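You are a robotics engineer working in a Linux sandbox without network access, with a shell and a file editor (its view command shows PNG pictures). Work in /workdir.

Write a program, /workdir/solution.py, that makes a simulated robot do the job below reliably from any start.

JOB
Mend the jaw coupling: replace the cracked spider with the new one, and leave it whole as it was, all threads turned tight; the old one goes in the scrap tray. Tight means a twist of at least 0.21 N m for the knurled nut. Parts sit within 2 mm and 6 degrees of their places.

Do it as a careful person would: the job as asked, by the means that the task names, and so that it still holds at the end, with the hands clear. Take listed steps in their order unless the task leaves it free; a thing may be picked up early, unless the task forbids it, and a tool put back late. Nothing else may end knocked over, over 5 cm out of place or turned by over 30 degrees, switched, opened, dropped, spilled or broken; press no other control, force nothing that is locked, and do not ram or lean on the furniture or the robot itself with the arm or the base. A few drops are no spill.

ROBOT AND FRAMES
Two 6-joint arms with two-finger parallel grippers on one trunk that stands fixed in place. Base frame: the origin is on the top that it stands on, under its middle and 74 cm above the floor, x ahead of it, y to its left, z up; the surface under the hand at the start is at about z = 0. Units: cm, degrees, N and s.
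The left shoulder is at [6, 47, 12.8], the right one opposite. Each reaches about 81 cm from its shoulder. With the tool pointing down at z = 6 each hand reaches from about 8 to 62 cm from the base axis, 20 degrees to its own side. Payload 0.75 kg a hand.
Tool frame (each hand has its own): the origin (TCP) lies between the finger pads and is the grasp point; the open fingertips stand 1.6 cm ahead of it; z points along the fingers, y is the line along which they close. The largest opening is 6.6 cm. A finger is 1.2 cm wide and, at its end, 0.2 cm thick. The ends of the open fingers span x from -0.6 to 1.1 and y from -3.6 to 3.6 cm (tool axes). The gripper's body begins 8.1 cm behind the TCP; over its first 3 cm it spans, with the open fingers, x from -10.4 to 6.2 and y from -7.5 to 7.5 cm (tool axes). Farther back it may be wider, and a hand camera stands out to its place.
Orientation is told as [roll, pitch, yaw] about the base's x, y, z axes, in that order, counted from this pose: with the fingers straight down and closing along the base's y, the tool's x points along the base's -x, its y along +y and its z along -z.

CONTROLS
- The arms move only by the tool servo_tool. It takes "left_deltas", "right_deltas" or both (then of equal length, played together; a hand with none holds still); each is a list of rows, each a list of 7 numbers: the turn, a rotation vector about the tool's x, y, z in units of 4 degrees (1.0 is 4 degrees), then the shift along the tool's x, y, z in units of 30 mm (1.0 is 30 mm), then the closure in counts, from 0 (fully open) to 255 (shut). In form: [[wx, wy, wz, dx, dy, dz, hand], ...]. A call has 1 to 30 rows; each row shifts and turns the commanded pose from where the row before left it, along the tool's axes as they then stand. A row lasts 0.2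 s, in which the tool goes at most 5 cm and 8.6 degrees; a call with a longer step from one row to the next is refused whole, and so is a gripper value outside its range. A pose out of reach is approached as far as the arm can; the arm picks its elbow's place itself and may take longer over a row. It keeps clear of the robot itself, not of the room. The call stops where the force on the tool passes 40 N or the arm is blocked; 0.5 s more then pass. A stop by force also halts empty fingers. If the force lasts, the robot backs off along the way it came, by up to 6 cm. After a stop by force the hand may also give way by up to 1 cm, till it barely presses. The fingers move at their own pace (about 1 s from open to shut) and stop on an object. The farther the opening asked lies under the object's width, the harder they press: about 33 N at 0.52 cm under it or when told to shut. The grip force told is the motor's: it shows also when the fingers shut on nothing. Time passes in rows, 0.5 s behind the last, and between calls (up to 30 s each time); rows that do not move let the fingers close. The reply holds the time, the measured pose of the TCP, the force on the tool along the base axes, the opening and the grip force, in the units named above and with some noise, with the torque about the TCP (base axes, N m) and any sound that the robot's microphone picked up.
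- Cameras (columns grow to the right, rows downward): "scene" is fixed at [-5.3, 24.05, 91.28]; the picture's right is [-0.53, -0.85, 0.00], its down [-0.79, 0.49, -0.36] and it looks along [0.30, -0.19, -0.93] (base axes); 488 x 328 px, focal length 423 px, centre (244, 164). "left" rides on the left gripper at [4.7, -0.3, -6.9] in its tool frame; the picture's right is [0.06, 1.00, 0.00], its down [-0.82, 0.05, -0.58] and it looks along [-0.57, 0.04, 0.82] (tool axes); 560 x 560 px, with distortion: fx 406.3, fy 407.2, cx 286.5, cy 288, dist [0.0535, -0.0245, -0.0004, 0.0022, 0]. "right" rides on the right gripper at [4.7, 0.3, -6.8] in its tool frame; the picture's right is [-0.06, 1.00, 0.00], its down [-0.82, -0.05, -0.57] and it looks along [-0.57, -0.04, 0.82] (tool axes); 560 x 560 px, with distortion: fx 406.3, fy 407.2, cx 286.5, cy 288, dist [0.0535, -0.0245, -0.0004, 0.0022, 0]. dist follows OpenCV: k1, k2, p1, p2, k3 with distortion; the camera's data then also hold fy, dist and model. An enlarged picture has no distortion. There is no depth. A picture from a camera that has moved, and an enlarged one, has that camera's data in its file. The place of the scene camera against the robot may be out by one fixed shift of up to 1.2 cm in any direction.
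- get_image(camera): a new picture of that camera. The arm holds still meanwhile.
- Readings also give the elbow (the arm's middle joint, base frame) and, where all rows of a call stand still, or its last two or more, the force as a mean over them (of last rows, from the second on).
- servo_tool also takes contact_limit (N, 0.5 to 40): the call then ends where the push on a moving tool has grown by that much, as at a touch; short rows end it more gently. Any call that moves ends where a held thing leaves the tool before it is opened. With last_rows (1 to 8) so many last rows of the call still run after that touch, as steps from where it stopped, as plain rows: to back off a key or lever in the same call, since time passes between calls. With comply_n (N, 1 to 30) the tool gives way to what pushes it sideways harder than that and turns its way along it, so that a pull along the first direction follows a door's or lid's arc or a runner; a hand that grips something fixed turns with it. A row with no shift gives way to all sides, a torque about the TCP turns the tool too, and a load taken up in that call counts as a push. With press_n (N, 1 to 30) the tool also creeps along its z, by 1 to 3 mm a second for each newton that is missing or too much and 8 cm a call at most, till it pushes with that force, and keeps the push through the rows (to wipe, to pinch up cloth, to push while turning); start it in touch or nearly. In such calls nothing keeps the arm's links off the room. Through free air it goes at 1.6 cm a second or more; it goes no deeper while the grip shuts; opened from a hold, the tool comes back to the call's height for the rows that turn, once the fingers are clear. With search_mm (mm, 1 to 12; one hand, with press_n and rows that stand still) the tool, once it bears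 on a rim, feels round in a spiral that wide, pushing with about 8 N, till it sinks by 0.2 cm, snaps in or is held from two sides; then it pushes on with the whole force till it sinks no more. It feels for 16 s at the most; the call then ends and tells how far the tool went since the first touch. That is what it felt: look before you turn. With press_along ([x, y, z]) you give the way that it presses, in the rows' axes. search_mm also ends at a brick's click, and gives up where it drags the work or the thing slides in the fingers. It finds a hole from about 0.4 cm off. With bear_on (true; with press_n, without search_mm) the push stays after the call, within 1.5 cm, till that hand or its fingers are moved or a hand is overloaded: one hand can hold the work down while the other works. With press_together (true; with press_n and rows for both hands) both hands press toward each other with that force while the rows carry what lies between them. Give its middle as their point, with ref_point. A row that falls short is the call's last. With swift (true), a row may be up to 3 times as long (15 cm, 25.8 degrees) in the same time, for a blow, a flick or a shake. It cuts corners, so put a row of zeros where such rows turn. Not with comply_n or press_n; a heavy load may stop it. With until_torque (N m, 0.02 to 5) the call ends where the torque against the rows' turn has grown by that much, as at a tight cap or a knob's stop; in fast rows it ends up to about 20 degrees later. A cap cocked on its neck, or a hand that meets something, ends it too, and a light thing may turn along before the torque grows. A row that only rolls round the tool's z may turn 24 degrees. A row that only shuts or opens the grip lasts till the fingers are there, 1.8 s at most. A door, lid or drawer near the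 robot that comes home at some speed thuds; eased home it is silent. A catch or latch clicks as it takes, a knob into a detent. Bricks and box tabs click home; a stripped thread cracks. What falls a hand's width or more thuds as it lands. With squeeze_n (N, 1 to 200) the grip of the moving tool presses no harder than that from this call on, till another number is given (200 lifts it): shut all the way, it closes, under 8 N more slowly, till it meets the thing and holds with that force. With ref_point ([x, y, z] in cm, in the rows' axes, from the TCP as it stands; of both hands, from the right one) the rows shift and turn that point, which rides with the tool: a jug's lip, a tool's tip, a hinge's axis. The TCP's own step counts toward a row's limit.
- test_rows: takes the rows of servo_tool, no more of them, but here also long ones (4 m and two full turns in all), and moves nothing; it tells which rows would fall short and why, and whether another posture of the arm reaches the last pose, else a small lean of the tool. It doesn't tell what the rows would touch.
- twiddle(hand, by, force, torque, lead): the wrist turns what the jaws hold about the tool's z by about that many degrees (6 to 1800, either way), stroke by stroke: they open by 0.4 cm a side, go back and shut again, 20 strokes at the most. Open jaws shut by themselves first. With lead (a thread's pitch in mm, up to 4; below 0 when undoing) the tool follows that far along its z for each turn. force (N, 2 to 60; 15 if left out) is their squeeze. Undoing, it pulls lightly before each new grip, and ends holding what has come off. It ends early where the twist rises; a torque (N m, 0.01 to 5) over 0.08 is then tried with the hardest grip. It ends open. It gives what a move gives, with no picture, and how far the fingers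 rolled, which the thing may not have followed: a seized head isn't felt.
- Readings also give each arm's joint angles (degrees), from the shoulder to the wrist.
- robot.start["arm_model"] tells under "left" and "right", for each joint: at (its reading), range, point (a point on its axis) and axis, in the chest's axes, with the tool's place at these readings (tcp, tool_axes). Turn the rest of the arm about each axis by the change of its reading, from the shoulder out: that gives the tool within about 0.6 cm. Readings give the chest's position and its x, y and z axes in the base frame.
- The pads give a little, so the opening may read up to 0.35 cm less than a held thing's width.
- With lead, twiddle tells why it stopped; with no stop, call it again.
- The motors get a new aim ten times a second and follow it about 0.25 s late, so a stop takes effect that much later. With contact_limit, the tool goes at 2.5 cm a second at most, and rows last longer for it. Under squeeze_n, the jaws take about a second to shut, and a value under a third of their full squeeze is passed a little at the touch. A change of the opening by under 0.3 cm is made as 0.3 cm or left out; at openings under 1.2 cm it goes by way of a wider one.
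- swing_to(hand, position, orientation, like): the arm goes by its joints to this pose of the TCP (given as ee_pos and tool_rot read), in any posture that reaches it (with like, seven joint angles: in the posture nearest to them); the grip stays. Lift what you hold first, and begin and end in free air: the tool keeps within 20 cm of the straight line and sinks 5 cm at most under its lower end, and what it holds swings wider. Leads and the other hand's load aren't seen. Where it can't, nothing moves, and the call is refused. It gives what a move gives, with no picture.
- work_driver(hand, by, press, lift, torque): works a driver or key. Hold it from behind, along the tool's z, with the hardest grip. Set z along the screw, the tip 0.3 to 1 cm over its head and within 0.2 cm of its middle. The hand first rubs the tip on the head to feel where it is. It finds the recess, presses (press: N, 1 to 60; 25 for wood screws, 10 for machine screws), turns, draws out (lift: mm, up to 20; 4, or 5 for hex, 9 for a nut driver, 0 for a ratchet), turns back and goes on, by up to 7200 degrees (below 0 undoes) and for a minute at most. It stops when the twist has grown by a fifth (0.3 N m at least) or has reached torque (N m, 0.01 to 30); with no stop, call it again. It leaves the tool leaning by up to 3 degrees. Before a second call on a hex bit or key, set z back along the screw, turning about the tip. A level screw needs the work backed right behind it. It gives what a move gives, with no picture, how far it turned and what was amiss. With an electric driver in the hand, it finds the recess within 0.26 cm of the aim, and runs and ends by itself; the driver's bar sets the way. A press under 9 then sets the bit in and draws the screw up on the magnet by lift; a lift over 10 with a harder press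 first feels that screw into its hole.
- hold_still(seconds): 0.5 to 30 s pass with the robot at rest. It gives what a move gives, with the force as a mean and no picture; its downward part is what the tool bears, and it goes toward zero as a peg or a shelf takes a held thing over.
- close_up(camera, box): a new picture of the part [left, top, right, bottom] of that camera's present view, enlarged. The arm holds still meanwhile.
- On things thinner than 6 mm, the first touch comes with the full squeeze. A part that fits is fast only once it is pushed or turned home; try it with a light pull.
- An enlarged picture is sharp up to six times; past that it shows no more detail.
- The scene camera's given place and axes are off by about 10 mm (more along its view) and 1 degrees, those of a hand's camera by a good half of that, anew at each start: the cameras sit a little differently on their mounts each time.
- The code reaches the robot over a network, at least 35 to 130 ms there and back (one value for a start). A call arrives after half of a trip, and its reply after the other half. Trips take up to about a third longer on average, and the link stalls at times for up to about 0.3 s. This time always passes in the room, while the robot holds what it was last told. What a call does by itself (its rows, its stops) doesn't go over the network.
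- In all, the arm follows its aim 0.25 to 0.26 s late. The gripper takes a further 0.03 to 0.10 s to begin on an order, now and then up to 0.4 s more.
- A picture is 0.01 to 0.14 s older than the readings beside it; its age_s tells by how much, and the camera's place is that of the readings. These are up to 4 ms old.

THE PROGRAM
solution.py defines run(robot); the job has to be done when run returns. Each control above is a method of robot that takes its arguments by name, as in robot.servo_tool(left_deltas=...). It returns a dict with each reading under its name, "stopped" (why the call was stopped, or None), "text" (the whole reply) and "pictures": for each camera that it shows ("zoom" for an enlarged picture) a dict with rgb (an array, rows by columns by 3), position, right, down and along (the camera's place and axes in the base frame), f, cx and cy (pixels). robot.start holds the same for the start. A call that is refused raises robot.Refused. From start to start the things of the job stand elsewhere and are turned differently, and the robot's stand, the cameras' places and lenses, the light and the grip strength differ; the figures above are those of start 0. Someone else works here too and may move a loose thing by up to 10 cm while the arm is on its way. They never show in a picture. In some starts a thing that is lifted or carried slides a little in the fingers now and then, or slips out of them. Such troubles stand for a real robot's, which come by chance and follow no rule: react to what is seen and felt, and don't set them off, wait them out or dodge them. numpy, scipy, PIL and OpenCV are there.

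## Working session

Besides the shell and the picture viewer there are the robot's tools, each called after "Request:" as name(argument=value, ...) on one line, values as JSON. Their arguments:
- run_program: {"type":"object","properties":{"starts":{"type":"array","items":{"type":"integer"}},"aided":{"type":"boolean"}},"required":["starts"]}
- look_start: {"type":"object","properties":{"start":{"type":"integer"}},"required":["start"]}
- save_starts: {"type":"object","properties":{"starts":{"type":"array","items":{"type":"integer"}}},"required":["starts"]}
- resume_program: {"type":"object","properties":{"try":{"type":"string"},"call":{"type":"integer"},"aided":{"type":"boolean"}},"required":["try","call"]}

Start 0 reads:
time: 0.0
left_ee_pos: [33.33, 25.37, 27.82]
left_tool_rot: [0.7, 0.9, -0.1]
left_ft_force: [-0.6, 0.4, 0.1]
left_torque: [0.0, 0.04, 0.01]
left_opening: 6.6
left_finger_force: 0.1
left_joint angles: [38.4, -0.5, 0.0, 81.0, 0.0, 100.7, 38.2]
left_elbow: [10.49, 43.5, 42.89]
right_ee_pos: [28.24, -5.64, 27.69]
right_tool_rot: [-1.0, 0.6, 0.5]
right_ft_force: [0.7, -0.1, -0.1]
right_torque: [-0.03, -0.01, -0.02]
right_opening: 6.6
right_finger_force: 0.1
right_joint angles: [61.7, 28.7, 0.0, 39.0, 0.1, 113.5, 61.2]
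right_elbow: [15.29, -29.69, 36.28]
chest position: [-0.01, 0.01, 12.8]
chest axes: [[1.0, -0.0002, 0.0], [0.0002, 1.0, 0.0], [0.0, 0.0, 1.0]]
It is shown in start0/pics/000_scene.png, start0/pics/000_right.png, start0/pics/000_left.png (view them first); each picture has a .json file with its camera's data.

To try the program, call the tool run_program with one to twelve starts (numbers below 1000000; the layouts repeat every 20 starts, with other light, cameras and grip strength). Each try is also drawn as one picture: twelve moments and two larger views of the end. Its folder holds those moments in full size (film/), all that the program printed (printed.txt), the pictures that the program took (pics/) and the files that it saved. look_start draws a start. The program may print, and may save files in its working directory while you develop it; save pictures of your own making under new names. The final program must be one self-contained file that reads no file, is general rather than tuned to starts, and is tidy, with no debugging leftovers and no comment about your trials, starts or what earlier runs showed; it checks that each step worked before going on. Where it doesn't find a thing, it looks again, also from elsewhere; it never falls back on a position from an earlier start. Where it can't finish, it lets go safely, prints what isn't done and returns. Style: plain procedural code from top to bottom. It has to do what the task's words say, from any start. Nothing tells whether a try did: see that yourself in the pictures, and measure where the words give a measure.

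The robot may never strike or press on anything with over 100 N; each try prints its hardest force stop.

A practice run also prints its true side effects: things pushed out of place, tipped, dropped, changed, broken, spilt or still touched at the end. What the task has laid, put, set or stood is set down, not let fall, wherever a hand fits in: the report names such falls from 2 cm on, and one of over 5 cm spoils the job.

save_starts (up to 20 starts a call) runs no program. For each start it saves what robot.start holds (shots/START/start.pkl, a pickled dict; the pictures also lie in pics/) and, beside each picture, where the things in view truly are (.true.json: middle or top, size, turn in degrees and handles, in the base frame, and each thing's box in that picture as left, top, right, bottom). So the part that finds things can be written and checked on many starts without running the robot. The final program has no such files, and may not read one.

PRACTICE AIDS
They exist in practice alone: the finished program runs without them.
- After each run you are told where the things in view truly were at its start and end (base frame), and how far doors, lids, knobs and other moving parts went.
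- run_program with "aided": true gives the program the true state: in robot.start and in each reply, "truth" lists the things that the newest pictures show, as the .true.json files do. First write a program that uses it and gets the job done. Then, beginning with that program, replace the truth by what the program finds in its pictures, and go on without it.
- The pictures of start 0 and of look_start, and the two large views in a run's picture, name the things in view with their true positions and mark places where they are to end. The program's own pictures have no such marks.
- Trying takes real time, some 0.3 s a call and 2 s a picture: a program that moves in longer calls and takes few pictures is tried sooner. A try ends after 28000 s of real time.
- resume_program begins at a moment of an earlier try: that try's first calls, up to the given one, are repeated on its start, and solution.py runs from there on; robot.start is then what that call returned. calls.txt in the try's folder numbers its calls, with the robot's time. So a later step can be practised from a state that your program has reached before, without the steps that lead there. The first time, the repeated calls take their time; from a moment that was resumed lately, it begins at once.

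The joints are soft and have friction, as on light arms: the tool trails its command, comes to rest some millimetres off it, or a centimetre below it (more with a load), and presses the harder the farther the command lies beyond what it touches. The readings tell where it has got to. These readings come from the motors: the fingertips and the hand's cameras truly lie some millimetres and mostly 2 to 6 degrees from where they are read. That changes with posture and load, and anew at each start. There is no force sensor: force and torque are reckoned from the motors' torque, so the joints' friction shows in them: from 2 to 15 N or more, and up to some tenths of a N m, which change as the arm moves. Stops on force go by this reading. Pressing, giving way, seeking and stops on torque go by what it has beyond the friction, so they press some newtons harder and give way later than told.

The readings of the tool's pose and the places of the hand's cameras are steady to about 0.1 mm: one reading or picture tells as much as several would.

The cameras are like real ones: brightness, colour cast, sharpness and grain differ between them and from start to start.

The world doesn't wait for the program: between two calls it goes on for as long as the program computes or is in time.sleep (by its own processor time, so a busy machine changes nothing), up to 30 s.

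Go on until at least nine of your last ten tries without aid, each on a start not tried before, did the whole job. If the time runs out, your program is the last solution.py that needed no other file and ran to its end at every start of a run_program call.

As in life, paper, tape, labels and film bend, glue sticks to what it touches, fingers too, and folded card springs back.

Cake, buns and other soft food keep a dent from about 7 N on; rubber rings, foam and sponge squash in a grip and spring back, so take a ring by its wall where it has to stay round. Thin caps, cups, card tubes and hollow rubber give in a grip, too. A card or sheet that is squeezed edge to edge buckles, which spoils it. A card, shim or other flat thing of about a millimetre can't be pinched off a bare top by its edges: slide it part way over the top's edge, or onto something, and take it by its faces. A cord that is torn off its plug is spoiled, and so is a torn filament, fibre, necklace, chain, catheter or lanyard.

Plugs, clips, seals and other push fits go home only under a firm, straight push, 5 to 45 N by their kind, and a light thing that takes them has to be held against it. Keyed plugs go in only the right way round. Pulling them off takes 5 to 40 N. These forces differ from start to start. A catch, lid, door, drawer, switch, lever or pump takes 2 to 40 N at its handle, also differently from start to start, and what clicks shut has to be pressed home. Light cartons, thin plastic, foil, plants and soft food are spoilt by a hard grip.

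```bash
cd /workdir; ls -laR . | head -50; for f in start0/pics/*.json; do echo $f; cat $f; echo; done; nproc; free -g; python3 -V
```

```text
.:
total 16
drwxr-xr-x  4 agent agent 4096 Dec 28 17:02 .
drwxr-xr-x 22 root  root  4096 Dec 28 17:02 ..
drwxr-xr-x  2 agent agent 4096 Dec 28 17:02 pics
drwxr-xr-x  3 agent agent 4096 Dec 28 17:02 start0

./pics:
total 8
drwxr-xr-x 2 agent agent 4096 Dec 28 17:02 .
drwxr-xr-x 4 agent agent 4096 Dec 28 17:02 ..

./start0:
total 12
drwxr-xr-x 3 agent agent 4096 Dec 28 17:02 .
drwxr-xr-x 4 agent agent 4096 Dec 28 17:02 ..
drwxr-xr-x 2 agent agent 4096 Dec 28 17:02 pics

./start0/pics:
total 1064
drwxr-xr-x 2 agent agent   4096 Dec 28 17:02 .
drwxr-xr-x 3 agent agent   4096 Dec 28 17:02 ..
-rw-r--r-- 1 agent agent    273 Jan  1  1970 000_left.json
-rw-r--r-- 1 agent agent 376480 Jan  1  1970 000_left.png
-rw-r--r-- 1 agent agent    276 Jan  1  1970 000_right.json
-rw-r--r-- 1 agent agent 467901 Jan  1  1970 000_right.png
-rw-r--r-- 1 agent agent    195 Jan  1  1970 000_scene.json
-rw-r--r-- 1 agent agent 219239 Jan  1  1970 000_scene.png
start0/pics/000_left.json
{"position": [28.79, 24.9, 34.63], "right": [-0.0573, 0.9982, 0.0149], "down": [0.8247, 0.0388, 0.5642], "along": [0.5626, 0.0445, -0.8256], "f": 406.3, "cx": 286.5, "cy": 288.0, "fy": 407.2, "dist": [0.0535, -0.0245, -0.0004, 0.0022, 0], "model": "radial", "age_s": 0.044}
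start0/pics/000_right.json
{"position": [23.56, -5.26, 34.59], "right": [0.0524, 0.9985, -0.0176], "down": [0.8226, -0.0332, 0.5677], "along": [0.5663, -0.0442, -0.8231], "f": 406.3, "cx": 286.5, "cy": 288.0, "fy": 407.2, "dist": [0.0535, -0.0245, -0.0004, 0.0022, 0], "model": "radial", "age_s": 0.049}
start0/pics/000_scene.json
{"position": [-5.3, 24.05, 91.28], "right": [-0.5265, -0.8502, 0.0], "down": [-0.7947, 0.4921, -0.3554], "along": [0.3021, -0.1871, -0.9347], "f": 422.7, "cx": 244.0, "cy": 164.0, "age_s": 0.117}
2
               total        used        free      shared  buff/cache   available
Mem:               3           0           3           0           0           3
Swap:              0           0           0
Python 3.13.15
```

View /workdir/start0/pics/000_scene.png

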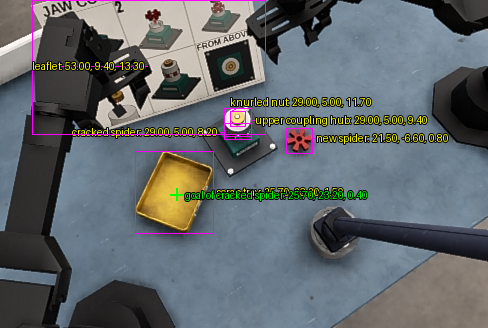

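View /workdir/start0/pics/000_right.png

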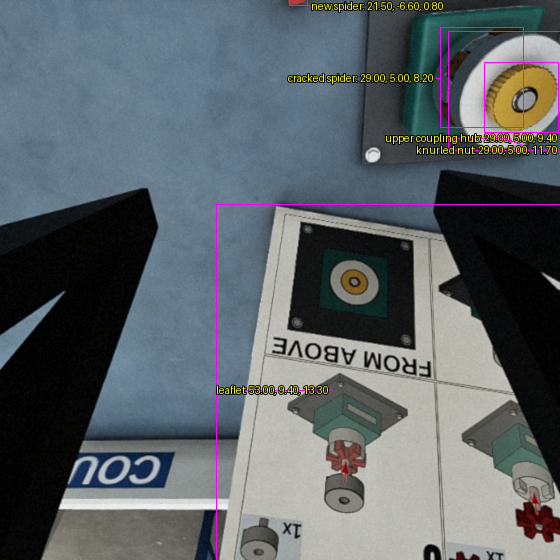

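View /workdir/start0/pics/000_left.png

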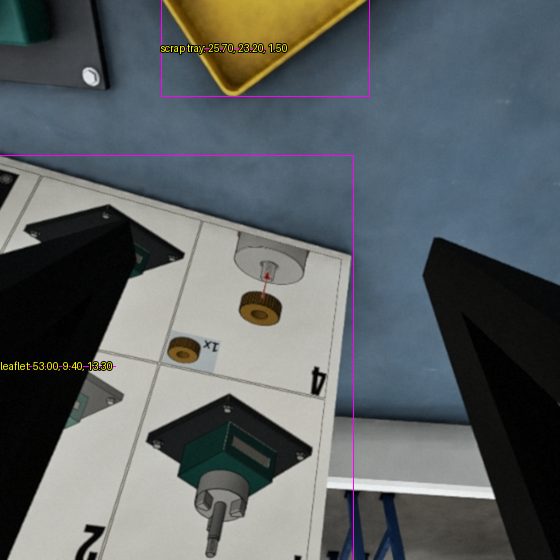

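Request:
save_starts(starts=[0,1,2,3,4,5,6,7,8,9,10,11,12,13,14,15,16,17,18,19])

```text
shots/0: start.pkl, pics/000_scene.true.json, pics/000_right.true.json, pics/000_left.true.json
shots/1: start.pkl, pics/000_scene.true.json, pics/000_right.true.json, pics/000_left.true.json
shots/2: start.pkl, pics/000_scene.true.json, pics/000_right.true.json, pics/000_left.true.json
shots/3: start.pkl, pics/000_scene.true.json, pics/000_right.true.json, pics/000_left.true.json
shots/4: start.pkl, pics/000_scene.true.json, pics/000_right.true.json, pics/000_left.true.json
shots/5: start.pkl, pics/000_scene.true.json, pics/000_right.true.json, pics/000_left.true.json
shots/6: start.pkl, pics/000_scene.true.json, pics/000_right.true.json, pics/000_left.true.json
shots/7: start.pkl, pics/000_scene.true.json, pics/000_right.true.json, pics/000_left.true.json
shots/8: start.pkl, pics/000_scene.true.json, pics/000_right.true.json, pics/000_left.true.json
shots/9: start.pkl, pics/000_scene.true.json, pics/000_right.true.json, pics/000_left.true.json
shots/10: start.pkl, pics/000_scene.true.json, pics/000_right.true.json, pics/000_left.true.json
shots/11: start.pkl, pics/000_scene.true.json, pics/000_right.true.json, pics/000_left.true.json
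shots/12: start.pkl, pics/000_scene.true.json, pics/000_right.true.json, pics/000_left.true.json
shots/13: start.pkl, pics/000_scene.true.json, pics/000_right.true.json, pics/000_left.true.json
shots/14: start.pkl, pics/000_scene.true.json, pics/000_right.true.json, pics/000_left.true.json
shots/15: start.pkl, pics/000_scene.true.json, pics/000_right.true.json, pics/000_left.true.json
shots/16: start.pkl, pics/000_scene.true.json, pics/000_right.true.json, pics/000_left.true.json
shots/17: start.pkl, pics/000_scene.true.json, pics/000_right.true.json, pics/000_left.true.json
shots/18: start.pkl, pics/000_scene.true.json, pics/000_right.true.json, pics/000_left.true.json
shots/19: start.pkl, pics/000_scene.true.json, pics/000_right.true.json, pics/000_left.true.json
```

Request:
look_start(start=1)

```text
time: 0.0
left_ee_pos: [27.38, 9.2, 27.72]
left_tool_rot: [1.1, 0.7, -0.4]
left_ft_force: [0.0, -0.2, -0.1]
left_torque: [-0.02, -0.02, 0.03]
left_opening: 6.6
left_finger_force: 0.1
left_joint angles: [60.5, 18.2, 0.0, 55.8, 0.1, 107.3, 60.0]
left_elbow: [13.4, 33.89, 39.41]
right_ee_pos: [30.06, -18.63, 31.36]
right_tool_rot: [-0.9, 0.6, 0.2]
right_ft_force: [0.0, 0.5, 0.2]
right_torque: [0.01, -0.02, 0.01]
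right_opening: 6.6
right_finger_force: 0.2
right_joint angles: [49.8, 6.0, 0.0, 65.9, -0.1, 109.2, 49.5]
right_elbow: [11.81, -40.09, 42.01]
chest position: [-0.0, 0.0, 12.81]
chest axes: [[1.0, -0.0002, 0.0], [0.0002, 1.0, 0.0], [0.0, 0.0, 1.0]]
pictures: runs/002_start1/pics/000_scene.png, runs/002_start1/pics/000_right.png, runs/002_start1/pics/000_left.png
```

```bash
cd /workdir; ls -R shots/0 runs; for f in shots/0/pics/*.true.json; do echo $f; cat $f; echo; done; python3 -c "
import pickle
d=pickle.load(open('shots/0/start.pkl','rb'))
for k,v in d.items():
    if k!='pictures': print(k,':',v)
for k,v in d['pictures'].items():
    print(k,{a:(b if a!='rgb' else b.shape) for a,b in v.items()})
"; pip list 2>/dev/null
```

```text
runs:
002_start1

runs/002_start1:
pics

runs/002_start1/pics:
000_left.json
000_left.png
000_right.json
000_right.png
000_scene.json
000_scene.png

shots/0:
pics
start.pkl

shots/0/pics:
000_left.json
000_left.png
000_left.true.json
000_right.json
000_right.png
000_right.true.json
000_scene.json
000_scene.png
000_scene.true.json
shots/0/pics/000_left.true.json
{"time_s": 0.0, "things": [{"name": "new spider", "centre": [21.5, -6.6, 0.8], "size": [5.3, 5.6, 1.5], "yaw": 156.0, "tilt": 0, "foot_top_z": [0.0, 1.5]}, {"name": "upper coupling hub", "centre": [29.0, 5.0, 9.4], "size": [5.3, 5.3, 3.4], "yaw": -90.0, "tilt": 0, "foot_top_z": [7.6, 11.1]}, {"name": "knurled nut", "centre": [29.0, 5.0, 11.7], "size": [2.9, 2.9, 1.2], "yaw": -90.0, "tilt": 0, "foot_top_z": [11.1, 12.3]}, {"name": "cracked spider", "centre": [29.0, 5.0, 8.2], "size": [5.3, 5.6, 1.5], "yaw": -90.0, "tilt": 0, "foot_top_z": [7.4, 8.9]}, {"name": "scrap", "top": [25.7, 23.2, 0.4], "size": [14.4, 11.4], "yaw": -53.0}, {"name": "scrap tray", "centre": [25.7, 23.2, 1.5], "size":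 [15.0, 12.0, 3.0], "yaw": -53.0, "tilt": 0, "foot_top_z": [0.0, 3.0], "box": [161, -2, 369, 96]}, {"name": "leaflet", "centre": [53.0, 9.4, 13.3], "size": [42.0, 19.3, 26.5], "yaw": -103.0, "tilt": 0, "foot_top_z": [0.0, 26.5], "box": [-3, 155, 353, 579]}]}
shots/0/pics/000_right.true.json
{"time_s": 0.0, "things": [{"name": "new spider", "centre": [21.5, -6.6, 0.8], "size": [5.3, 5.6, 1.5], "yaw": 156.0, "tilt": 0, "foot_top_z": [0.0, 1.5], "box": [289, -2, 307, 5]}, {"name": "upper coupling hub", "centre": [29.0, 5.0, 9.4], "size": [5.3, 5.3, 3.4], "yaw": -90.0, "tilt": 0, "foot_top_z": [7.6, 11.1], "box": [448, 31, 573, 150]}, {"name": "knurled nut", "centre": [29.0, 5.0, 11.7], "size": [2.9, 2.9, 1.2], "yaw": -90.0, "tilt": 0, "foot_top_z": [11.1, 12.3], "box": [484, 62, 558, 132]}, {"name": "cracked spider", "centre": [29.0, 5.0, 8.2], "size": [5.3, 5.6, 1.5], "yaw": -90.0, "tilt": 0, "foot_top_z": [7.4, 8.9], "box": [440, 27, 523, 127]}, {"name": "scrap", "top": [25.7, 23.2, 0.4], "size": [14.4, 11.4], "yaw": -53.0}, {"name": "scrap tray", "centre": [25.7, 23.2, 1.5], "size": [15.0, 12.0, 3.0], "yaw": -53.0, "tilt": 0, "foot_top_z": [0.0, 3.0]}, {"name": "leaflet", "centre": [53.0, 9.4, 13.3], "size": [42.0, 19.3, 26.5], "yaw": -103.0, "tilt": 0, "foot_top_z": [0.0, 26.5], "box": [216, 204, 579, 581]}]}
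shots/0/pics/000_scene.true.json
{"time_s": 0.0, "things": [{"name": "new spider", "centre": [21.5, -6.6, 0.8], "size": [5.3, 5.6, 1.5], "yaw": 156.0, "tilt": 0, "foot_top_z": [0.0, 1.5], "box": [286, 128, 312, 153]}, {"name": "upper coupling hub", "centre": [29.0, 5.0, 9.4], "size": [5.3, 5.3, 3.4], "yaw": -90.0, "tilt": 0, "foot_top_z": [7.6, 11.1], "box": [224, 108, 251, 136]}, {"name": "knurled nut", "centre": [29.0, 5.0, 11.7], "size": [2.9, 2.9, 1.2], "yaw": -90.0, "tilt": 0, "foot_top_z": [11.1, 12.3], "box": [230, 111, 245, 126]}, {"name": "cracked spider", "centre": [29.0, 5.0, 8.2], "size": [5.3, 5.6, 1.5], "yaw": -90.0, "tilt": 0, "foot_top_z": [7.4, 8.9], "box": [224, 123, 251, 139]}, {"name": "scrap", "top": [25.7, 23.2, 0.4], "size": [14.4, 11.4], "yaw": -53.0}, {"name": "scrap tray", "centre": [25.7, 23.2, 1.5], "size": [15.0, 12.0, 3.0], "yaw": -53.0, "tilt": 0, "foot_top_z": [0.0, 3.0], "box": [135, 151, 213, 233]}, {"name": "leaflet", "centre": [53.0, 9.4, 13.3], "size": [42.0, 19.3, 26.5], "yaw": -103.0, "tilt": 0, "foot_top_z": [0.0, 26.5], "box": [32, 0, 265, 134]}]}
stopped : None
text : time: 0.0
left_ee_pos: [33.33, 25.37, 27.82]
left_tool_rot: [0.7, 0.9, -0.1]
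left_ft_force: [-0.6, 0.4, 0.1]
left_torque: [0.0, 0.04, 0.01]
left_opening: 6.6
left_finger_force: 0.1
left_joint angles: [38.4, -0.5, 0.0, 81.0, 0.0, 100.7, 38.2]
left_elbow: [10.49, 43.5, 42.89]
right_ee_pos: [28.24, -5.64, 27.69]
right_tool_rot: [-1.0, 0.6, 0.5]
right_ft_force: [0.7, -0.1, -0.1]
right_torque: [-0.03, -0.01, -0.02]
right_opening: 6.6
right_finger_force: 0.1
right_joint angles: [61.7, 28.7, 0.0, 39.0, 0.1, 113.5, 61.2]
right_elbow: [15.29, -29.69, 36.28]
chest position: [-0.01, 0.01, 12.8]
chest axes: [[1.0, -0.0002, 0.0], [0.0002, 1.0, 0.0], [0.0, 0.0, 1.0]]
time : 0.0
left_ee_pos : [33.33, 25.37, 27.82]
left_tool_rot : [0.7, 0.9, -0.1]
left_ft_force : [-0.6, 0.4, 0.1]
left_torque : [0.0, 0.04, 0.01]
left_opening : 6.6
left_finger_force : 0.1
left_joint angles : [38.4, -0.5, 0.0, 81.0, 0.0, 100.7, 38.2]
left_elbow : [10.49, 43.5, 42.89]
right_ee_pos : [28.24, -5.64, 27.69]
right_tool_rot : [-1.0, 0.6, 0.5]
right_ft_force : [0.7, -0.1, -0.1]
right_torque : [-0.03, -0.01, -0.02]
right_opening : 6.6
right_finger_force : 0.1
right_joint angles : [61.7, 28.7, 0.0, 39.0, 0.1, 113.5, 61.2]
right_elbow : [15.29, -29.69, 36.28]
chest position : [-0.01, 0.01, 12.8]
chest axes : [[1.0, -0.0002, 0.0], [0.0002, 1.0, 0.0], [0.0, 0.0, 1.0]]
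arm_model : {'left': {'at': [38.37, -0.53, 0.01, 81.04, -0.01, 100.68, 38.24], 'range': [[-175.0, 175.0], [-104.0, 70.0], [0.0, 0.0], [2.0, 178.0], [-175.0, 175.0], [-105.0, 126.0], [-175.0, 175.0]], 'point': [[6.0, 47.0, -4.8], [6.0, 47.0, 0.0], [6.0, 47.0, 0.0], [10.45, 43.48, 30.06], [25.92, 31.23, 33.35], [33.65, 25.11, 35.0], [33.48, 25.24, 24.53]], 'axis': [[0.0, 0.0, -1.0], [0.6208, 0.784, 0.0], [0.0, 0.0, 0.0], [0.6208, 0.784, 0.0], [-0.7733, 0.6123, -0.1648], [0.6208, 0.784, 0.0002], [0.0161, -0.0131, 0.9998]], 'slides': [False, False, False, False, False, False, False], 'tcp': [33.33, 25.37, 15.03], 'tool_axes': [[-0.9999, 0.0013, 0.0154], [0.0015, 0.9999, 0.0131], [-0.0153, 0.0131, -0.9998]]}, 'right': {'at': [61.73, 28.67, 0.0, 39.03, 0.08, 113.54, 61.23], 'range': [[-175.0, 175.0], [-104.0, 70.0], [0.0, 0.0], [2.0, 178.0], [-175.0, 175.0], [-105.0, 126.0], [-175.0, 175.0]], 'point': [[6.0, -47.0, -4.8], [6.0, -47.0, 0.0], [6.0, -47.0, 0.0], [15.29, -29.72, 23.47], [24.06, -13.43, 31.06], [28.44, -5.28, 34.85], [28.32, -5.47, 24.38]], 'axis': [[0.0, 0.0, 1.0], [-0.8807, 0.4737, 0.0], [0.0, 0.0, 0.0], [-0.8807, 0.4737, 0.0], [0.4382, 0.8148, 0.3795], [-0.881, 0.4732, 0.0013], [-0.0113, -0.0184, -0.9998]], 'slides': [False, False, False, False, False, False, False], 'tcp': [28.22, -5.64, 14.88], 'tool_axes': [[-0.9999, -0.0084, 0.0107], [-0.0086, 0.9998, -0.0183], [-0.0105, -0.0184, -0.9998]]}}
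scene {'position': array([-5.3 , 24.05, 91.28]), 'right': array([-0.5265, -0.8502,  0.    ]), 'down': array([-0.7947,  0.4921, -0.3554]), 'along': array([ 0.3021, -0.1871, -0.9347]), 'f': 422.7, 'cx': 244.0, 'cy': 164.0, 'age_s': 0.117, 'rgb': (328, 488, 3)}
right {'position': array([23.56, -5.26, 34.59]), 'right': array([ 0.0524,  0.9985, -0.0176]), 'down': array([ 0.8226, -0.0332,  0.5677]), 'along': array([ 0.5663, -0.0442, -0.8231]), 'f': 406.3, 'cx': 286.5, 'cy': 288.0, 'fy': 407.2, 'dist': array([ 0.0535, -0.0245, -0.0004,  0.0022,  0.    ]), 'model': 'radial', 'age_s': 0.049, 'rgb': (560, 560, 3)}
left {'position': array([28.79, 24.9 , 34.63]), 'right': array([-0.0573,  0.9982,  0.0149]), 'down': array([0.8247, 0.0388, 0.5642]), 'along': array([ 0.5626,  0.0445, -0.8256]), 'f': 406.3, 'cx': 286.5, 'cy': 288.0, 'fy': 407.2, 'dist': array([ 0.0535, -0.0245, -0.0004,  0.0022,  0.    ]), 'model': 'radial', 'age_s': 0.044, 'rgb': (560, 560, 3)}
```

```bash
cd /workdir; python3 -c "
from PIL import Image
import json
W=Image.new('RGB',(488*4,328*5))
for i in range(20):
    W.paste(Image.open(f'shots/{i}/pics/000_scene.png'),((i%4)*488,(i//4)*328))
W.save('pics/all_scene.png')
for i in range(20):
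    t=json.load(open(f'shots/{i}/pics/000_scene.true.json'))
    print(i,t if i<0 else '')
"
```

```text
0 
1 
2 
3 
4 
5 
6 
7 
8 
9 
10 
11 
12 
13 
14 
15 
16 
17 
18 
19 
```

View /workdir/pics/all_scene.png

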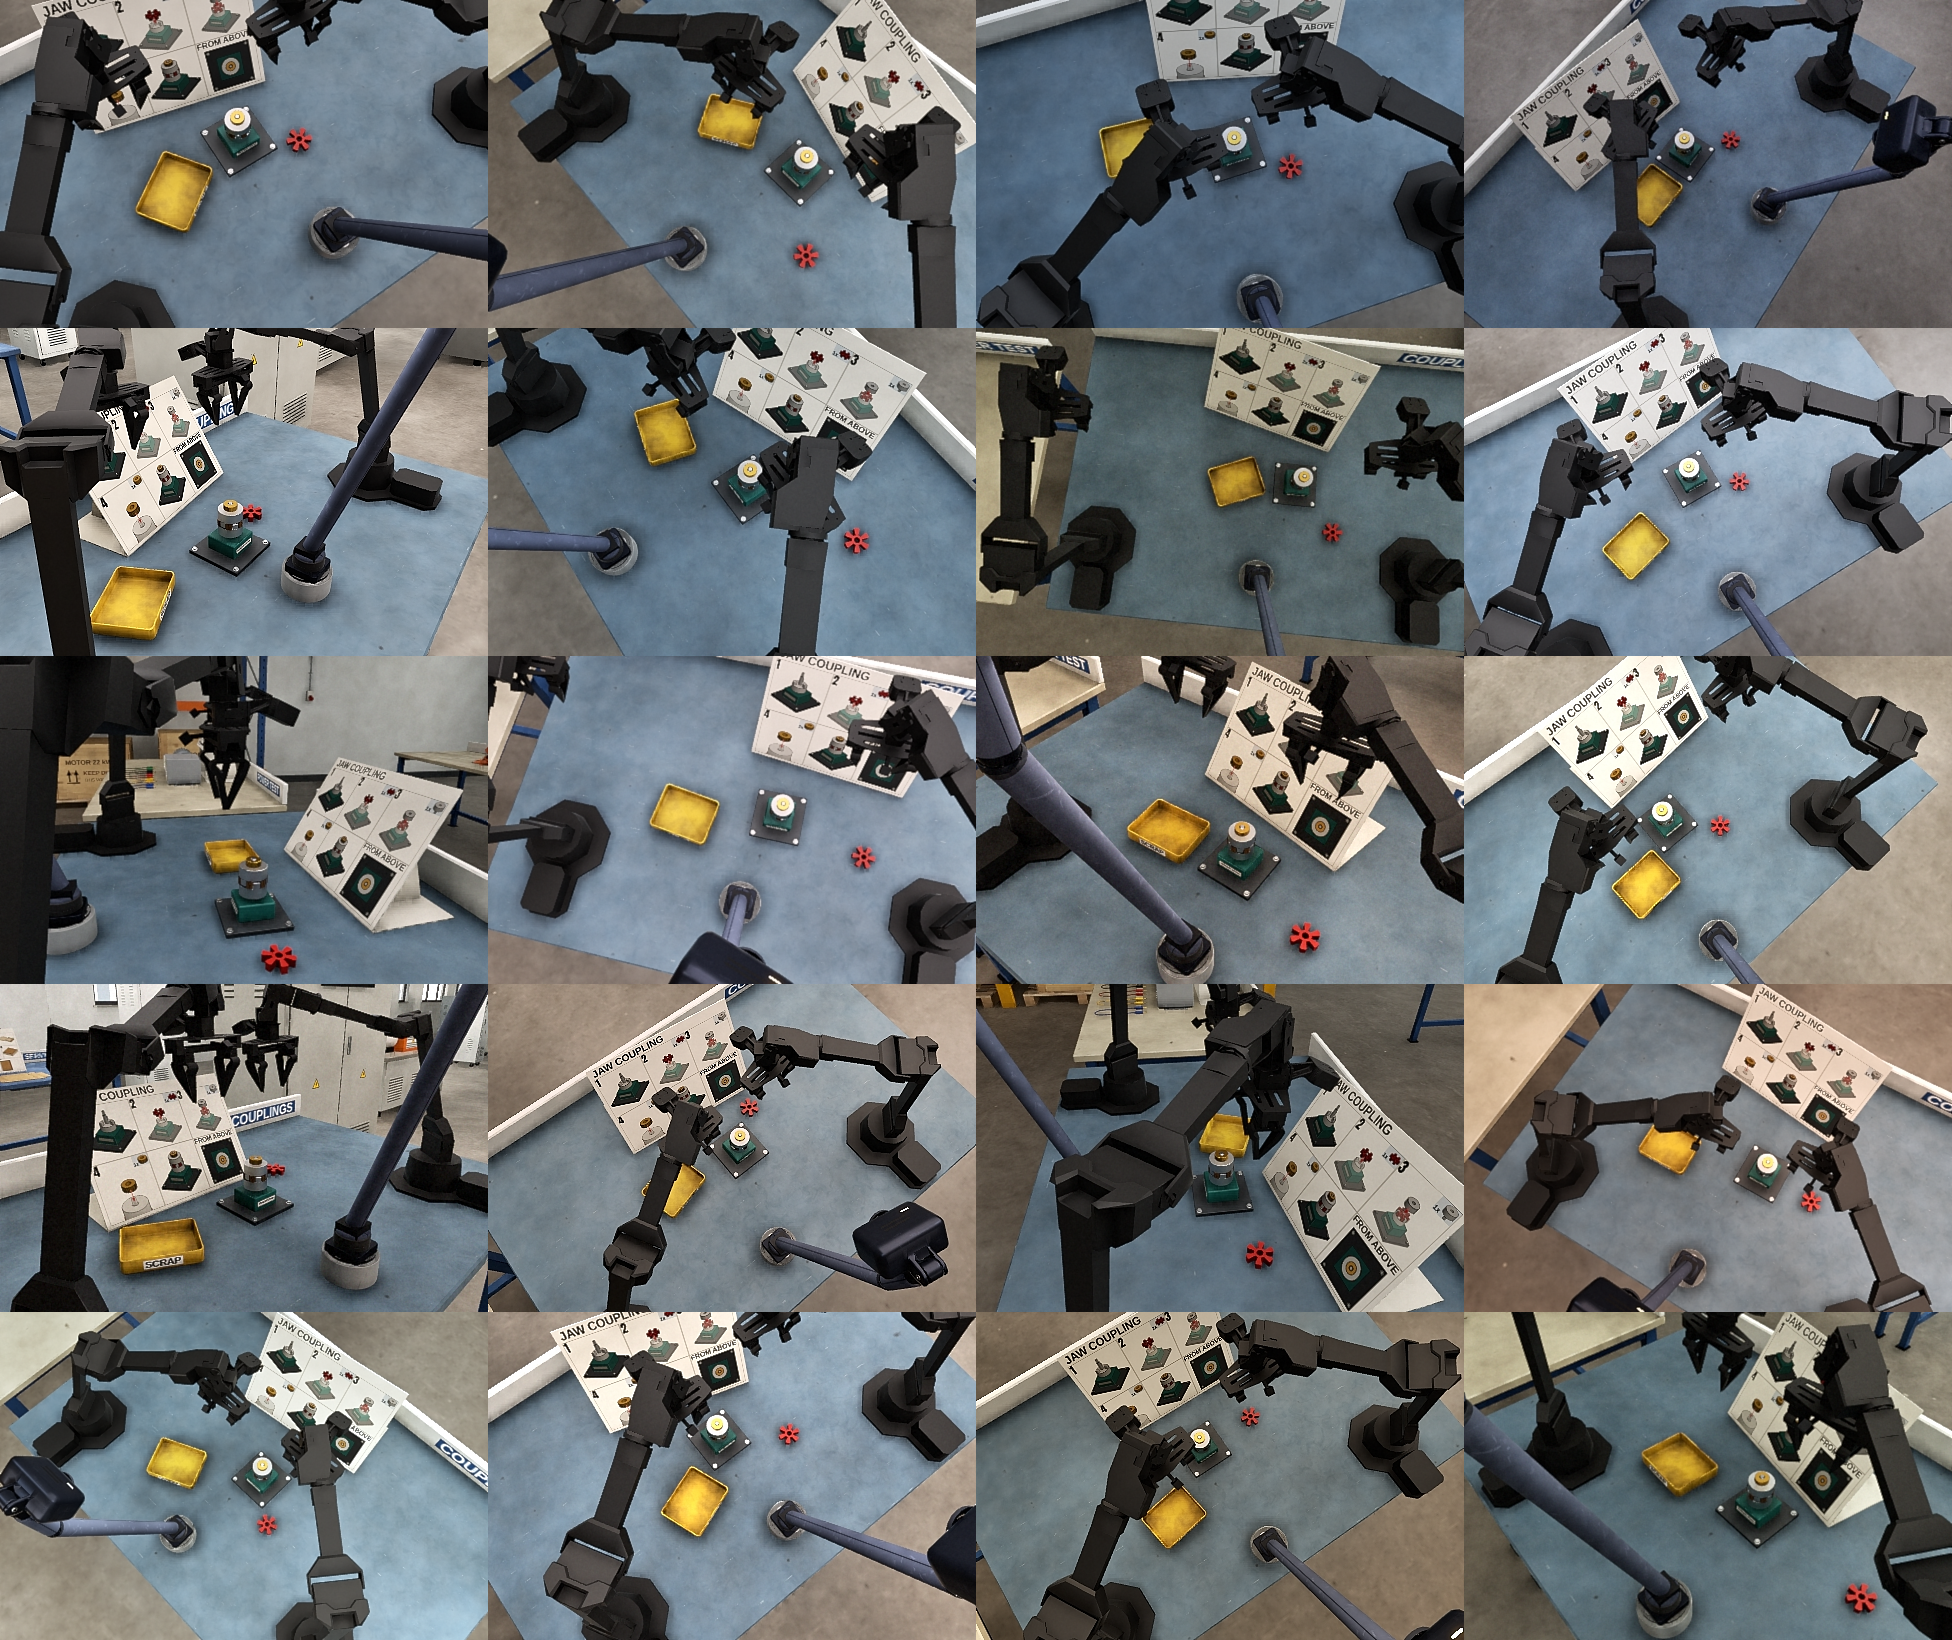

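```bash
cd /workdir; python3 -c "
import json,pickle
for i in range(20):
    t=json.load(open(f'shots/{i}/pics/000_scene.true.json'))
    d=pickle.load(open(f'shots/{i}/start.pkl','rb'))
    print('---',i,'L',d['left_ee_pos'],'R',d['right_ee_pos'],'cam',d['pictures']['scene']['position'],d['pictures']['scene']['f'],d['pictures']['scene']['rgb'].shape, 'sh',d['arm_model']['left']['point'][0],d['arm_model']['right']['point'][0],d['chest position'])
    for x in t['things']:
        if x['name']!='scrap': print('   ',x['name'],x.get('centre'),x['size'],x['yaw'],x.get('foot_top_z'))
"
```

```text
--- 0 L [33.33, 25.37, 27.82] R [28.24, -5.64, 27.69] cam [-5.3  24.05 91.28] 422.7 (328, 488, 3) sh [6.0, 47.0, -4.8] [6.0, -47.0, -4.8] [-0.01, 0.01, 12.8]
    new spider [21.5, -6.6, 0.8] [5.3, 5.6, 1.5] 156.0 [0.0, 1.5]
    upper coupling hub [29.0, 5.0, 9.4] [5.3, 5.3, 3.4] -90.0 [7.6, 11.1]
    knurled nut [29.0, 5.0, 11.7] [2.9, 2.9, 1.2] -90.0 [11.1, 12.3]
    cracked spider [29.0, 5.0, 8.2] [5.3, 5.6, 1.5] -90.0 [7.4, 8.9]
    scrap tray [25.7, 23.2, 1.5] [15.0, 12.0, 3.0] -53.0 [0.0, 3.0]
    leaflet [53.0, 9.4, 13.3] [42.0, 19.3, 26.5] -103.0 [0.0, 26.5]
--- 1 L [27.38, 9.2, 27.72] R [30.06, -18.63, 31.36] cam [  1.47 -16.48  92.79] 381.9 (328, 488, 3) sh [6.0, 47.0, -4.8] [6.0, -47.0, -4.8] [-0.0, 0.0, 12.81]
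    new spider [19.8, -20.6, 0.8] [5.3, 5.6, 1.5] 111.0 [0.0, 1.5]
    upper coupling hub [34.0, -5.0, 9.4] [5.3, 5.3, 3.4] -90.0 [7.6, 11.1]
    knurled nut [34.0, -5.0, 11.7] [2.9, 2.9, 1.2] -90.0 [11.1, 12.3]
    cracked spider [34.0, -5.0, 8.2] [5.3, 5.6, 1.5] -90.0 [7.4, 8.9]
    scrap tray [30.7, 17.1, 1.5] [15.0, 12.0, 3.0] -59.0 [0.0, 3.0]
    leaflet [57.0, -5.9, 13.3] [42.0, 19.3, 26.5] -108.0 [0.0, 26.5]
--- 2 L [27.9, 7.59, 29.8] R [32.13, -14.58, 27.75] cam [14.82  4.28 99.  ] 423.2 (328, 488, 3) sh [6.0, 47.0, -4.8] [6.0, -47.0, -4.8] [0.0, 0.02, 12.8]
    new spider [25.8, -16.7, 0.8] [5.3, 5.6, 1.5] -57.0 [0.0, 1.5]
    upper coupling hub [34.0, -5.0, 9.4] [5.3, 5.3, 3.4] -90.0 [7.6, 11.1]
    knurled nut [34.0, -5.0, 11.7] [2.9, 2.9, 1.2] -90.0 [11.1, 12.3]
    cracked spider [34.0, -5.0, 8.2] [5.3, 5.6, 1.5] -90.0 [7.4, 8.9]
    leaflet [59.6, -16.1, 13.3] [42.0, 19.3, 26.5] -104.0 [0.0, 26.5]
    scrap tray [41.2, 16.7, 1.5] [15.0, 12.0, 3.0] -94.0 [0.0, 3.0]
--- 3 L [32.28, 14.53, 27.74] R [26.02, -12.54, 31.48] cam [ -3.06  39.84 125.66] 450.6 (328, 488, 3) sh [6.0, 47.0, -4.8] [6.0, -47.0, -4.8] [-0.01, 0.0, 12.8]
    new spider [20.4, -11.6, 0.8] [5.3, 5.6, 1.5] 135.0 [0.0, 1.5]
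    upper coupling hub [29.0, 0.0, 9.4] [5.3, 5.3, 3.4] -90.0 [7.6, 11.1]
    knurled nut [29.0, 0.0, 11.7] [2.9, 2.9, 1.2] -90.0 [11.1, 12.3]
    cracked spider [29.0, 0.0, 8.2] [5.3, 5.6, 1.5] -90.0 [7.4, 8.9]
    scrap tray [29.2, 16.4, 1.5] [15.0, 12.0, 3.0] -92.0 [0.0, 3.0]
    leaflet [53.9, 5.5, 13.3] [42.0, 19.3, 26.5] -100.0 [0.0, 26.5]
--- 4 L [31.95, 15.1, 27.77] R [27.24, -9.33, 27.73] cam [-27.37  61.2   62.75] 443.1 (328, 488, 3) sh [6.0, 47.0, -4.8] [6.0, -47.0, -4.8] [-0.01, -0.0, 12.81]
    new spider [22.8, -13.6, 0.8] [5.3, 5.6, 1.5] 95.0 [0.0, 1.5]
    upper coupling hub [19.0, 0.0, 9.4] [5.3, 5.3, 3.4] -90.0 [7.6, 11.1]
    knurled nut [19.0, 0.0, 11.7] [2.9, 2.9, 1.2] -90.0 [11.1, 12.3]
    cracked spider [19.0, 0.0, 8.2] [5.3, 5.6, 1.5] -90.0 [7.4, 8.9]
    leaflet [47.6, -3.9, 13.3] [42.0, 19.3, 26.5] -82.0 [0.0, 26.5]
    scrap tray [23.3, 24.4, 1.5] [15.0, 12.0, 3.0] -62.0 [0.0, 3.0]
--- 5 L [27.25, 9.53, 27.7] R [29.55, -19.43, 30.2] cam [  9.7  -32.03  97.97] 422.1 (328, 488, 3) sh [6.0, 47.0, -4.8] [6.0, -47.0, -4.8] [-0.0, 0.01, 12.81]
    new spider [46.4, -29.9, 0.8] [5.3, 5.6, 1.5] -101.0 [0.0, 1.5]
    upper coupling hub [34.0, -5.0, 9.4] [5.3, 5.3, 3.4] -90.0 [7.6, 11.1]
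    knurled nut [34.0, -5.0, 11.7] [2.9, 2.9, 1.2] -90.0 [11.1, 12.3]
    cracked spider [34.0, -5.0, 8.2] [5.3, 5.6, 1.5] -90.0 [7.4, 8.9]
    scrap tray [25.8, 18.9, 1.5] [15.0, 12.0, 3.0] -107.0 [0.0, 3.0]
    leaflet [57.9, 4.9, 13.3] [42.0, 19.3, 26.5] -71.0 [0.0, 26.5]
--- 6 L [30.03, 46.95, 32.42] R [27.41, -22.45, 31.64] cam [  6.01  11.55 103.9 ] 341.1 (328, 488, 3) sh [6.0, 47.0, -4.8] [6.0, -47.0, -4.8] [-0.01, -0.0, 12.79]
    new spider [15.5, -22.0, 0.8] [5.3, 5.6, 1.5] 64.0 [0.0, 1.5]
    upper coupling hub [29.0, -10.0, 9.4] [5.3, 5.3, 3.4] -90.0 [7.6, 11.1]
    knurled nut [29.0, -10.0, 11.7] [2.9, 2.9, 1.2] -90.0 [11.1, 12.3]
    cracked spider [29.0, -10.0, 8.2] [5.3, 5.6, 1.5] -90.0 [7.4, 8.9]
    leaflet [55.4, -2.2, 13.3] [42.0, 19.3, 26.5] -105.0 [0.0, 26.5]
    scrap tray [27.8, 8.1, 1.5] [15.0, 12.0, 3.0] -68.0 [0.0, 3.0]
--- 7 L [32.72, 13.28, 27.69] R [31.24, -16.52, 27.78] cam [  5.95   3.95 101.57] 350.3 (328, 488, 3) sh [6.0, 47.0, -4.8] [6.0, -47.0, -4.8] [0.02, 0.01, 12.82]
    new spider [26.0, -16.6, 0.8] [5.3, 5.6, 1.5] -153.0 [0.0, 1.5]
    upper coupling hub [34.0, -5.0, 9.4] [5.3, 5.3, 3.4] -90.0 [7.6, 11.1]
    knurled nut [34.0, -5.0, 11.7] [2.9, 2.9, 1.2] -90.0 [11.1, 12.3]
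    cracked spider [34.0, -5.0, 8.2] [5.3, 5.6, 1.5] -90.0 [7.4, 8.9]
    scrap tray [24.4, 17.9, 1.5] [15.0, 12.0, 3.0] -74.0 [0.0, 3.0]
    leaflet [59.5, -7.9, 13.3] [42.0, 19.3, 26.5] -81.0 [0.0, 26.5]
--- 8 L [30.13, 18.65, 30.37] R [27.01, -10.04, 27.71] cam [ 15.94 -64.08  40.12] 376.8 (328, 488, 3) sh [6.0, 47.0, -4.8] [6.0, -47.0, -4.8] [0.02, 0.01, 12.8]
    new spider [34.7, -14.5, 0.8] [5.3, 5.6, 1.5] -58.0 [0.0, 1.5]
    upper coupling hub [34.0, 0.0, 9.4] [5.3, 5.3, 3.4] -90.0 [7.6, 11.1]
    knurled nut [34.0, 0.0, 11.7] [2.9, 2.9, 1.2] -90.0 [11.1, 12.3]
    cracked spider [34.0, 0.0, 8.2] [5.3, 5.6, 1.5] -90.0 [7.4, 8.9]
    scrap tray [35.4, 27.8, 1.5] [15.0, 12.0, 3.0] -88.0 [0.0, 3.0]
    leaflet [62.5, 11.2, 13.3] [42.0, 19.3, 26.5] -87.0 [0.0, 26.5]
--- 9 L [30.06, 46.91, 32.41] R [29.34, -19.8, 31.5] cam [ -6.96   0.25 105.99] 417.5 (328, 488, 3) sh [6.0, 47.0, -4.8] [6.0, -47.0, -4.8] [-0.02, 0.0, 12.78]
    new spider [18.2, -28.1, 0.8] [5.3, 5.6, 1.5] 122.0 [0.0, 1.5]
    upper coupling hub [24.0, -5.0, 9.4] [5.3, 5.3, 3.4] -90.0 [7.6, 11.1]
    knurled nut [24.0, -5.0, 11.7] [2.9, 2.9, 1.2] -90.0 [11.1, 12.3]
    cracked spider [24.0, -5.0, 8.2] [5.3, 5.6, 1.5] -90.0 [7.4, 8.9]
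    leaflet [48.1, -16.1, 13.3] [42.0, 19.3, 26.5] -96.0 [0.0, 26.5]
    scrap tray [19.0, 18.8, 1.5] [15.0, 12.0, 3.0] -98.0 [0.0, 3.0]
--- 10 L [28.95, 20.46, 31.5] R [27.83, -7.25, 27.69] cam [-25.47 -26.86  76.28] 448.0 (328, 488, 3) sh [6.0, 47.0, -4.8] [6.0, -47.0, -4.8] [0.01, 0.03, 12.8]
    new spider [17.0, -14.8, 0.8] [5.3, 5.6, 1.5] 110.0 [0.0, 1.5]
    upper coupling hub [24.0, 5.0, 9.4] [5.3, 5.3, 3.4] -90.0 [7.6, 11.1]
    knurled nut [24.0, 5.0, 11.7] [2.9, 2.9, 1.2] -90.0 [11.1, 12.3]
    cracked spider [24.0, 5.0, 8.2] [5.3, 5.6, 1.5] -90.0 [7.4, 8.9]
    leaflet [48.2, 6.7, 13.3] [42.0, 19.3, 26.5] -101.0 [0.0, 26.5]
    scrap tray [21.7, 22.9, 1.5] [15.0, 12.0, 3.0] -86.0 [0.0, 3.0]
--- 11 L [28.42, 5.1, 27.68] R [36.94, -36.5, 27.92] cam [  4.14  -0.73 100.21] 353.0 (328, 488, 3) sh [6.0, 47.0, -4.8] [6.0, -47.0, -4.8] [0.02, -0.0, 12.78]
    new spider [23.1, -21.0, 0.8] [5.3, 5.6, 1.5] 109.0 [0.0, 1.5]
    upper coupling hub [34.0, -10.0, 9.4] [5.3, 5.3, 3.4] -90.0 [7.6, 11.1]
    knurled nut [34.0, -10.0, 11.7] [2.9, 2.9, 1.2] -90.0 [11.1, 12.3]
    cracked spider [34.0, -10.0, 8.2] [5.3, 5.6, 1.5] -90.0 [7.4, 8.9]
    scrap tray [23.6, 5.3, 1.5] [15.0, 12.0, 3.0] -86.0 [0.0, 3.0]
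    leaflet [60.0, -20.1, 13.3] [42.0, 19.3, 26.5] -84.0 [0.0, 26.5]
--- 12 L [27.15, 10.04, 30.0] R [32.5, -13.64, 27.76] cam [-33.13  56.28  46.91] 411.1 (328, 488, 3) sh [6.0, 47.0, -4.8] [6.0, -47.0, -4.8] [-0.01, -0.0, 12.8]
    new spider [39.6, -23.2, 0.8] [5.3, 5.6, 1.5] -87.0 [0.0, 1.5]
    upper coupling hub [29.0, -5.0, 9.4] [5.3, 5.3, 3.4] -90.0 [7.6, 11.1]
    knurled nut [29.0, -5.0, 11.7] [2.9, 2.9, 1.2] -90.0 [11.1, 12.3]
    cracked spider [29.0, -5.0, 8.2] [5.3, 5.6, 1.5] -90.0 [7.4, 8.9]
    scrap tray [28.2, 21.2, 1.5] [15.0, 12.0, 3.0] -117.0 [0.0, 3.0]
    leaflet [51.3, 4.8, 13.3] [42.0, 19.3, 26.5] -89.0 [0.0, 26.5]
--- 13 L [28.44, 4.78, 27.68] R [29.86, -18.92, 27.83] cam [ -4.61  21.93 125.34] 450.6 (328, 488, 3) sh [6.0, 47.0, -4.8] [6.0, -47.0, -4.8] [-0.01, 0.01, 12.81]
    new spider [37.6, -21.3, 0.8] [5.3, 5.6, 1.5] -178.0 [0.0, 1.5]
    upper coupling hub [29.0, -10.0, 9.4] [5.3, 5.3, 3.4] -90.0 [7.6, 11.1]
    knurled nut [29.0, -10.0, 11.7] [2.9, 2.9, 1.2] -90.0 [11.1, 12.3]
    cracked spider [29.0, -10.0, 8.2] [5.3, 5.6, 1.5] -90.0 [7.4, 8.9]
    scrap tray [31.8, 11.8, 1.5] [15.0, 12.0, 3.0] -76.0 [0.0, 3.0]
    leaflet [55.0, -6.7, 13.3] [42.0, 19.3, 26.5] -96.0 [0.0, 26.5]
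--- 14 L [31.43, 16.27, 27.77] R [31.73, -15.53, 27.79] cam [ 17.65 -68.15  66.98] 410.8 (328, 488, 3) sh [6.0, 47.0, -4.8] [6.0, -47.0, -4.8] [0.01, 0.02, 12.79]
    new spider [34.0, -18.9, 0.8] [5.3, 5.6, 1.5] -19.0 [0.0, 1.5]
    upper coupling hub [29.0, 0.0, 9.4] [5.3, 5.3, 3.4] -90.0 [7.6, 11.1]
    knurled nut [29.0, 0.0, 11.7] [2.9, 2.9, 1.2] -90.0 [11.1, 12.3]
    cracked spider [29.0, 0.0, 8.2] [5.3, 5.6, 1.5] -90.0 [7.4, 8.9]
    scrap tray [33.9, 21.1, 1.5] [15.0, 12.0, 3.0] -112.0 [0.0, 3.0]
    leaflet [52.8, -13.6, 13.3] [42.0, 19.3, 26.5] -82.0 [0.0, 26.5]
--- 15 L [27.19, 9.94, 27.78] R [31.17, -16.67, 27.81] cam [ -3.51  -9.48 129.33] 450.6 (328, 488, 3) sh [6.0, 47.0, -4.8] [6.0, -47.0, -4.8] [-0.01, 0.01, 12.8]
    new spider [33.3, -20.7, 0.8] [5.3, 5.6, 1.5] 167.0 [0.0, 1.5]
    upper coupling hub [34.0, -5.0, 9.4] [5.3, 5.3, 3.4] -90.0 [7.6, 11.1]
    knurled nut [34.0, -5.0, 11.7] [2.9, 2.9, 1.2] -90.0 [11.1, 12.3]
    cracked spider [34.0, -5.0, 8.2] [5.3, 5.6, 1.5] -90.0 [7.4, 8.9]
    scrap tray [27.3, 22.7, 1.5] [15.0, 12.0, 3.0] -89.0 [0.0, 3.0]
    leaflet [64.6, 0.4, 13.3] [42.0, 19.3, 26.5] -98.0 [0.0, 26.5]
--- 16 L [27.81, 7.89, 27.76] R [30.39, -17.95, 27.81] cam [ -6.35 -34.17 129.53] 450.6 (328, 488, 3) sh [6.0, 47.0, -4.8] [6.0, -47.0, -4.8] [0.01, 0.01, 12.8]
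    new spider [20.0, -16.0, 0.8] [5.3, 5.6, 1.5] 148.0 [0.0, 1.5]
    upper coupling hub [29.0, -5.0, 9.4] [5.3, 5.3, 3.4] -90.0 [7.6, 11.1]
    knurled nut [29.0, -5.0, 11.7] [2.9, 2.9, 1.2] -90.0 [11.1, 12.3]
    cracked spider [29.0, -5.0, 8.2] [5.3, 5.6, 1.5] -90.0 [7.4, 8.9]
    scrap tray [14.4, 16.5, 1.5] [15.0, 12.0, 3.0] -66.0 [0.0, 3.0]
    leaflet [57.0, -1.5, 13.3] [42.0, 19.3, 26.5] -84.0 [0.0, 26.5]
--- 17 L [27.32, 9.34, 27.77] R [31.24, -16.43, 27.76] cam [ 1.01 16.85 94.74] 363.1 (328, 488, 3) sh [6.0, 47.0, -4.8] [6.0, -47.0, -4.8] [-0.02, 0.01, 12.81]
    new spider [18.0, -16.2, 0.8] [5.3, 5.6, 1.5] -77.0 [0.0, 1.5]
    upper coupling hub [29.0, 0.0, 9.4] [5.3, 5.3, 3.4] -90.0 [7.6, 11.1]
    knurled nut [29.0, 0.0, 11.7] [2.9, 2.9, 1.2] -90.0 [11.1, 12.3]
    cracked spider [29.0, 0.0, 8.2] [5.3, 5.6, 1.5] -90.0 [7.4, 8.9]
    scrap tray [18.8, 15.6, 1.5] [15.0, 12.0, 3.0] -69.0 [0.0, 3.0]
    leaflet [52.6, 0.0, 13.3] [42.0, 19.3, 26.5] -106.0 [0.0, 26.5]
--- 18 L [26.31, 12.16, 31.05] R [31.98, -14.89, 27.72] cam [ 8.63  9.35 98.33] 334.9 (328, 488, 3) sh [6.0, 47.0, -4.8] [6.0, -47.0, -4.8] [-0.0, -0.0, 12.81]
    new spider [34.1, -17.7, 0.8] [5.3, 5.6, 1.5] -138.0 [0.0, 1.5]
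    upper coupling hub [34.0, 0.0, 9.4] [5.3, 5.3, 3.4] -90.0 [7.6, 11.1]
    knurled nut [34.0, 0.0, 11.7] [2.9, 2.9, 1.2] -90.0 [11.1, 12.3]
    cracked spider [34.0, 0.0, 8.2] [5.3, 5.6, 1.5] -90.0 [7.4, 8.9]
    scrap tray [21.4, 17.7, 1.5] [15.0, 12.0, 3.0] -81.0 [0.0, 3.0]
    leaflet [58.9, -2.0, 13.3] [42.0, 19.3, 26.5] -91.0 [0.0, 26.5]
--- 19 L [28.98, 20.3, 27.88] R [28.23, -5.66, 27.74] cam [-18.62 -33.08  78.61] 450.6 (328, 488, 3) sh [6.0, 47.0, -4.8] [6.0, -47.0, -4.8] [-0.01, 0.01, 12.8]
    new spider [29.4, -22.2, 0.8] [5.3, 5.6, 1.5] -67.0 [0.0, 1.5]
    upper coupling hub [29.0, 5.0, 9.4] [5.3, 5.3, 3.4] -90.0 [7.6, 11.1]
    knurled nut [29.0, 5.0, 11.7] [2.9, 2.9, 1.2] -90.0 [11.1, 12.3]
    cracked spider [29.0, 5.0, 8.2] [5.3, 5.6, 1.5] -90.0 [7.4, 8.9]
    scrap tray [24.7, 26.6, 1.5] [15.0, 12.0, 3.0] -93.0 [0.0, 3.0]
    leaflet [51.7, 11.0, 13.3] [42.0, 19.3, 26.5] -102.0 [0.0, 26.5]
```

```bash
cd /workdir; cat > solution.py <<'EOF'
import numpy as np
def run(robot):
    r=robot.close_up(camera="scene", box=[270,0,420,140]); print(r['text']); print({k:v for k,v in r['pictures']['zoom'].items() if k!='rgb'}, r['pictures']['zoom']['rgb'].shape)
    r=robot.close_up(camera="scene", box=[280,100,400,220]); 
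    r=robot.close_up(camera="scene", box=[225,190,305,290]); 
    r=robot.close_up(camera="scene", box=[275,280,330,325]); 
    r=robot.close_up(camera="scene", box=[300,110,480,290]); 
    print([m for m in dir(robot) if not m.startswith('_')])
EOF
```

```text
(no output)
```

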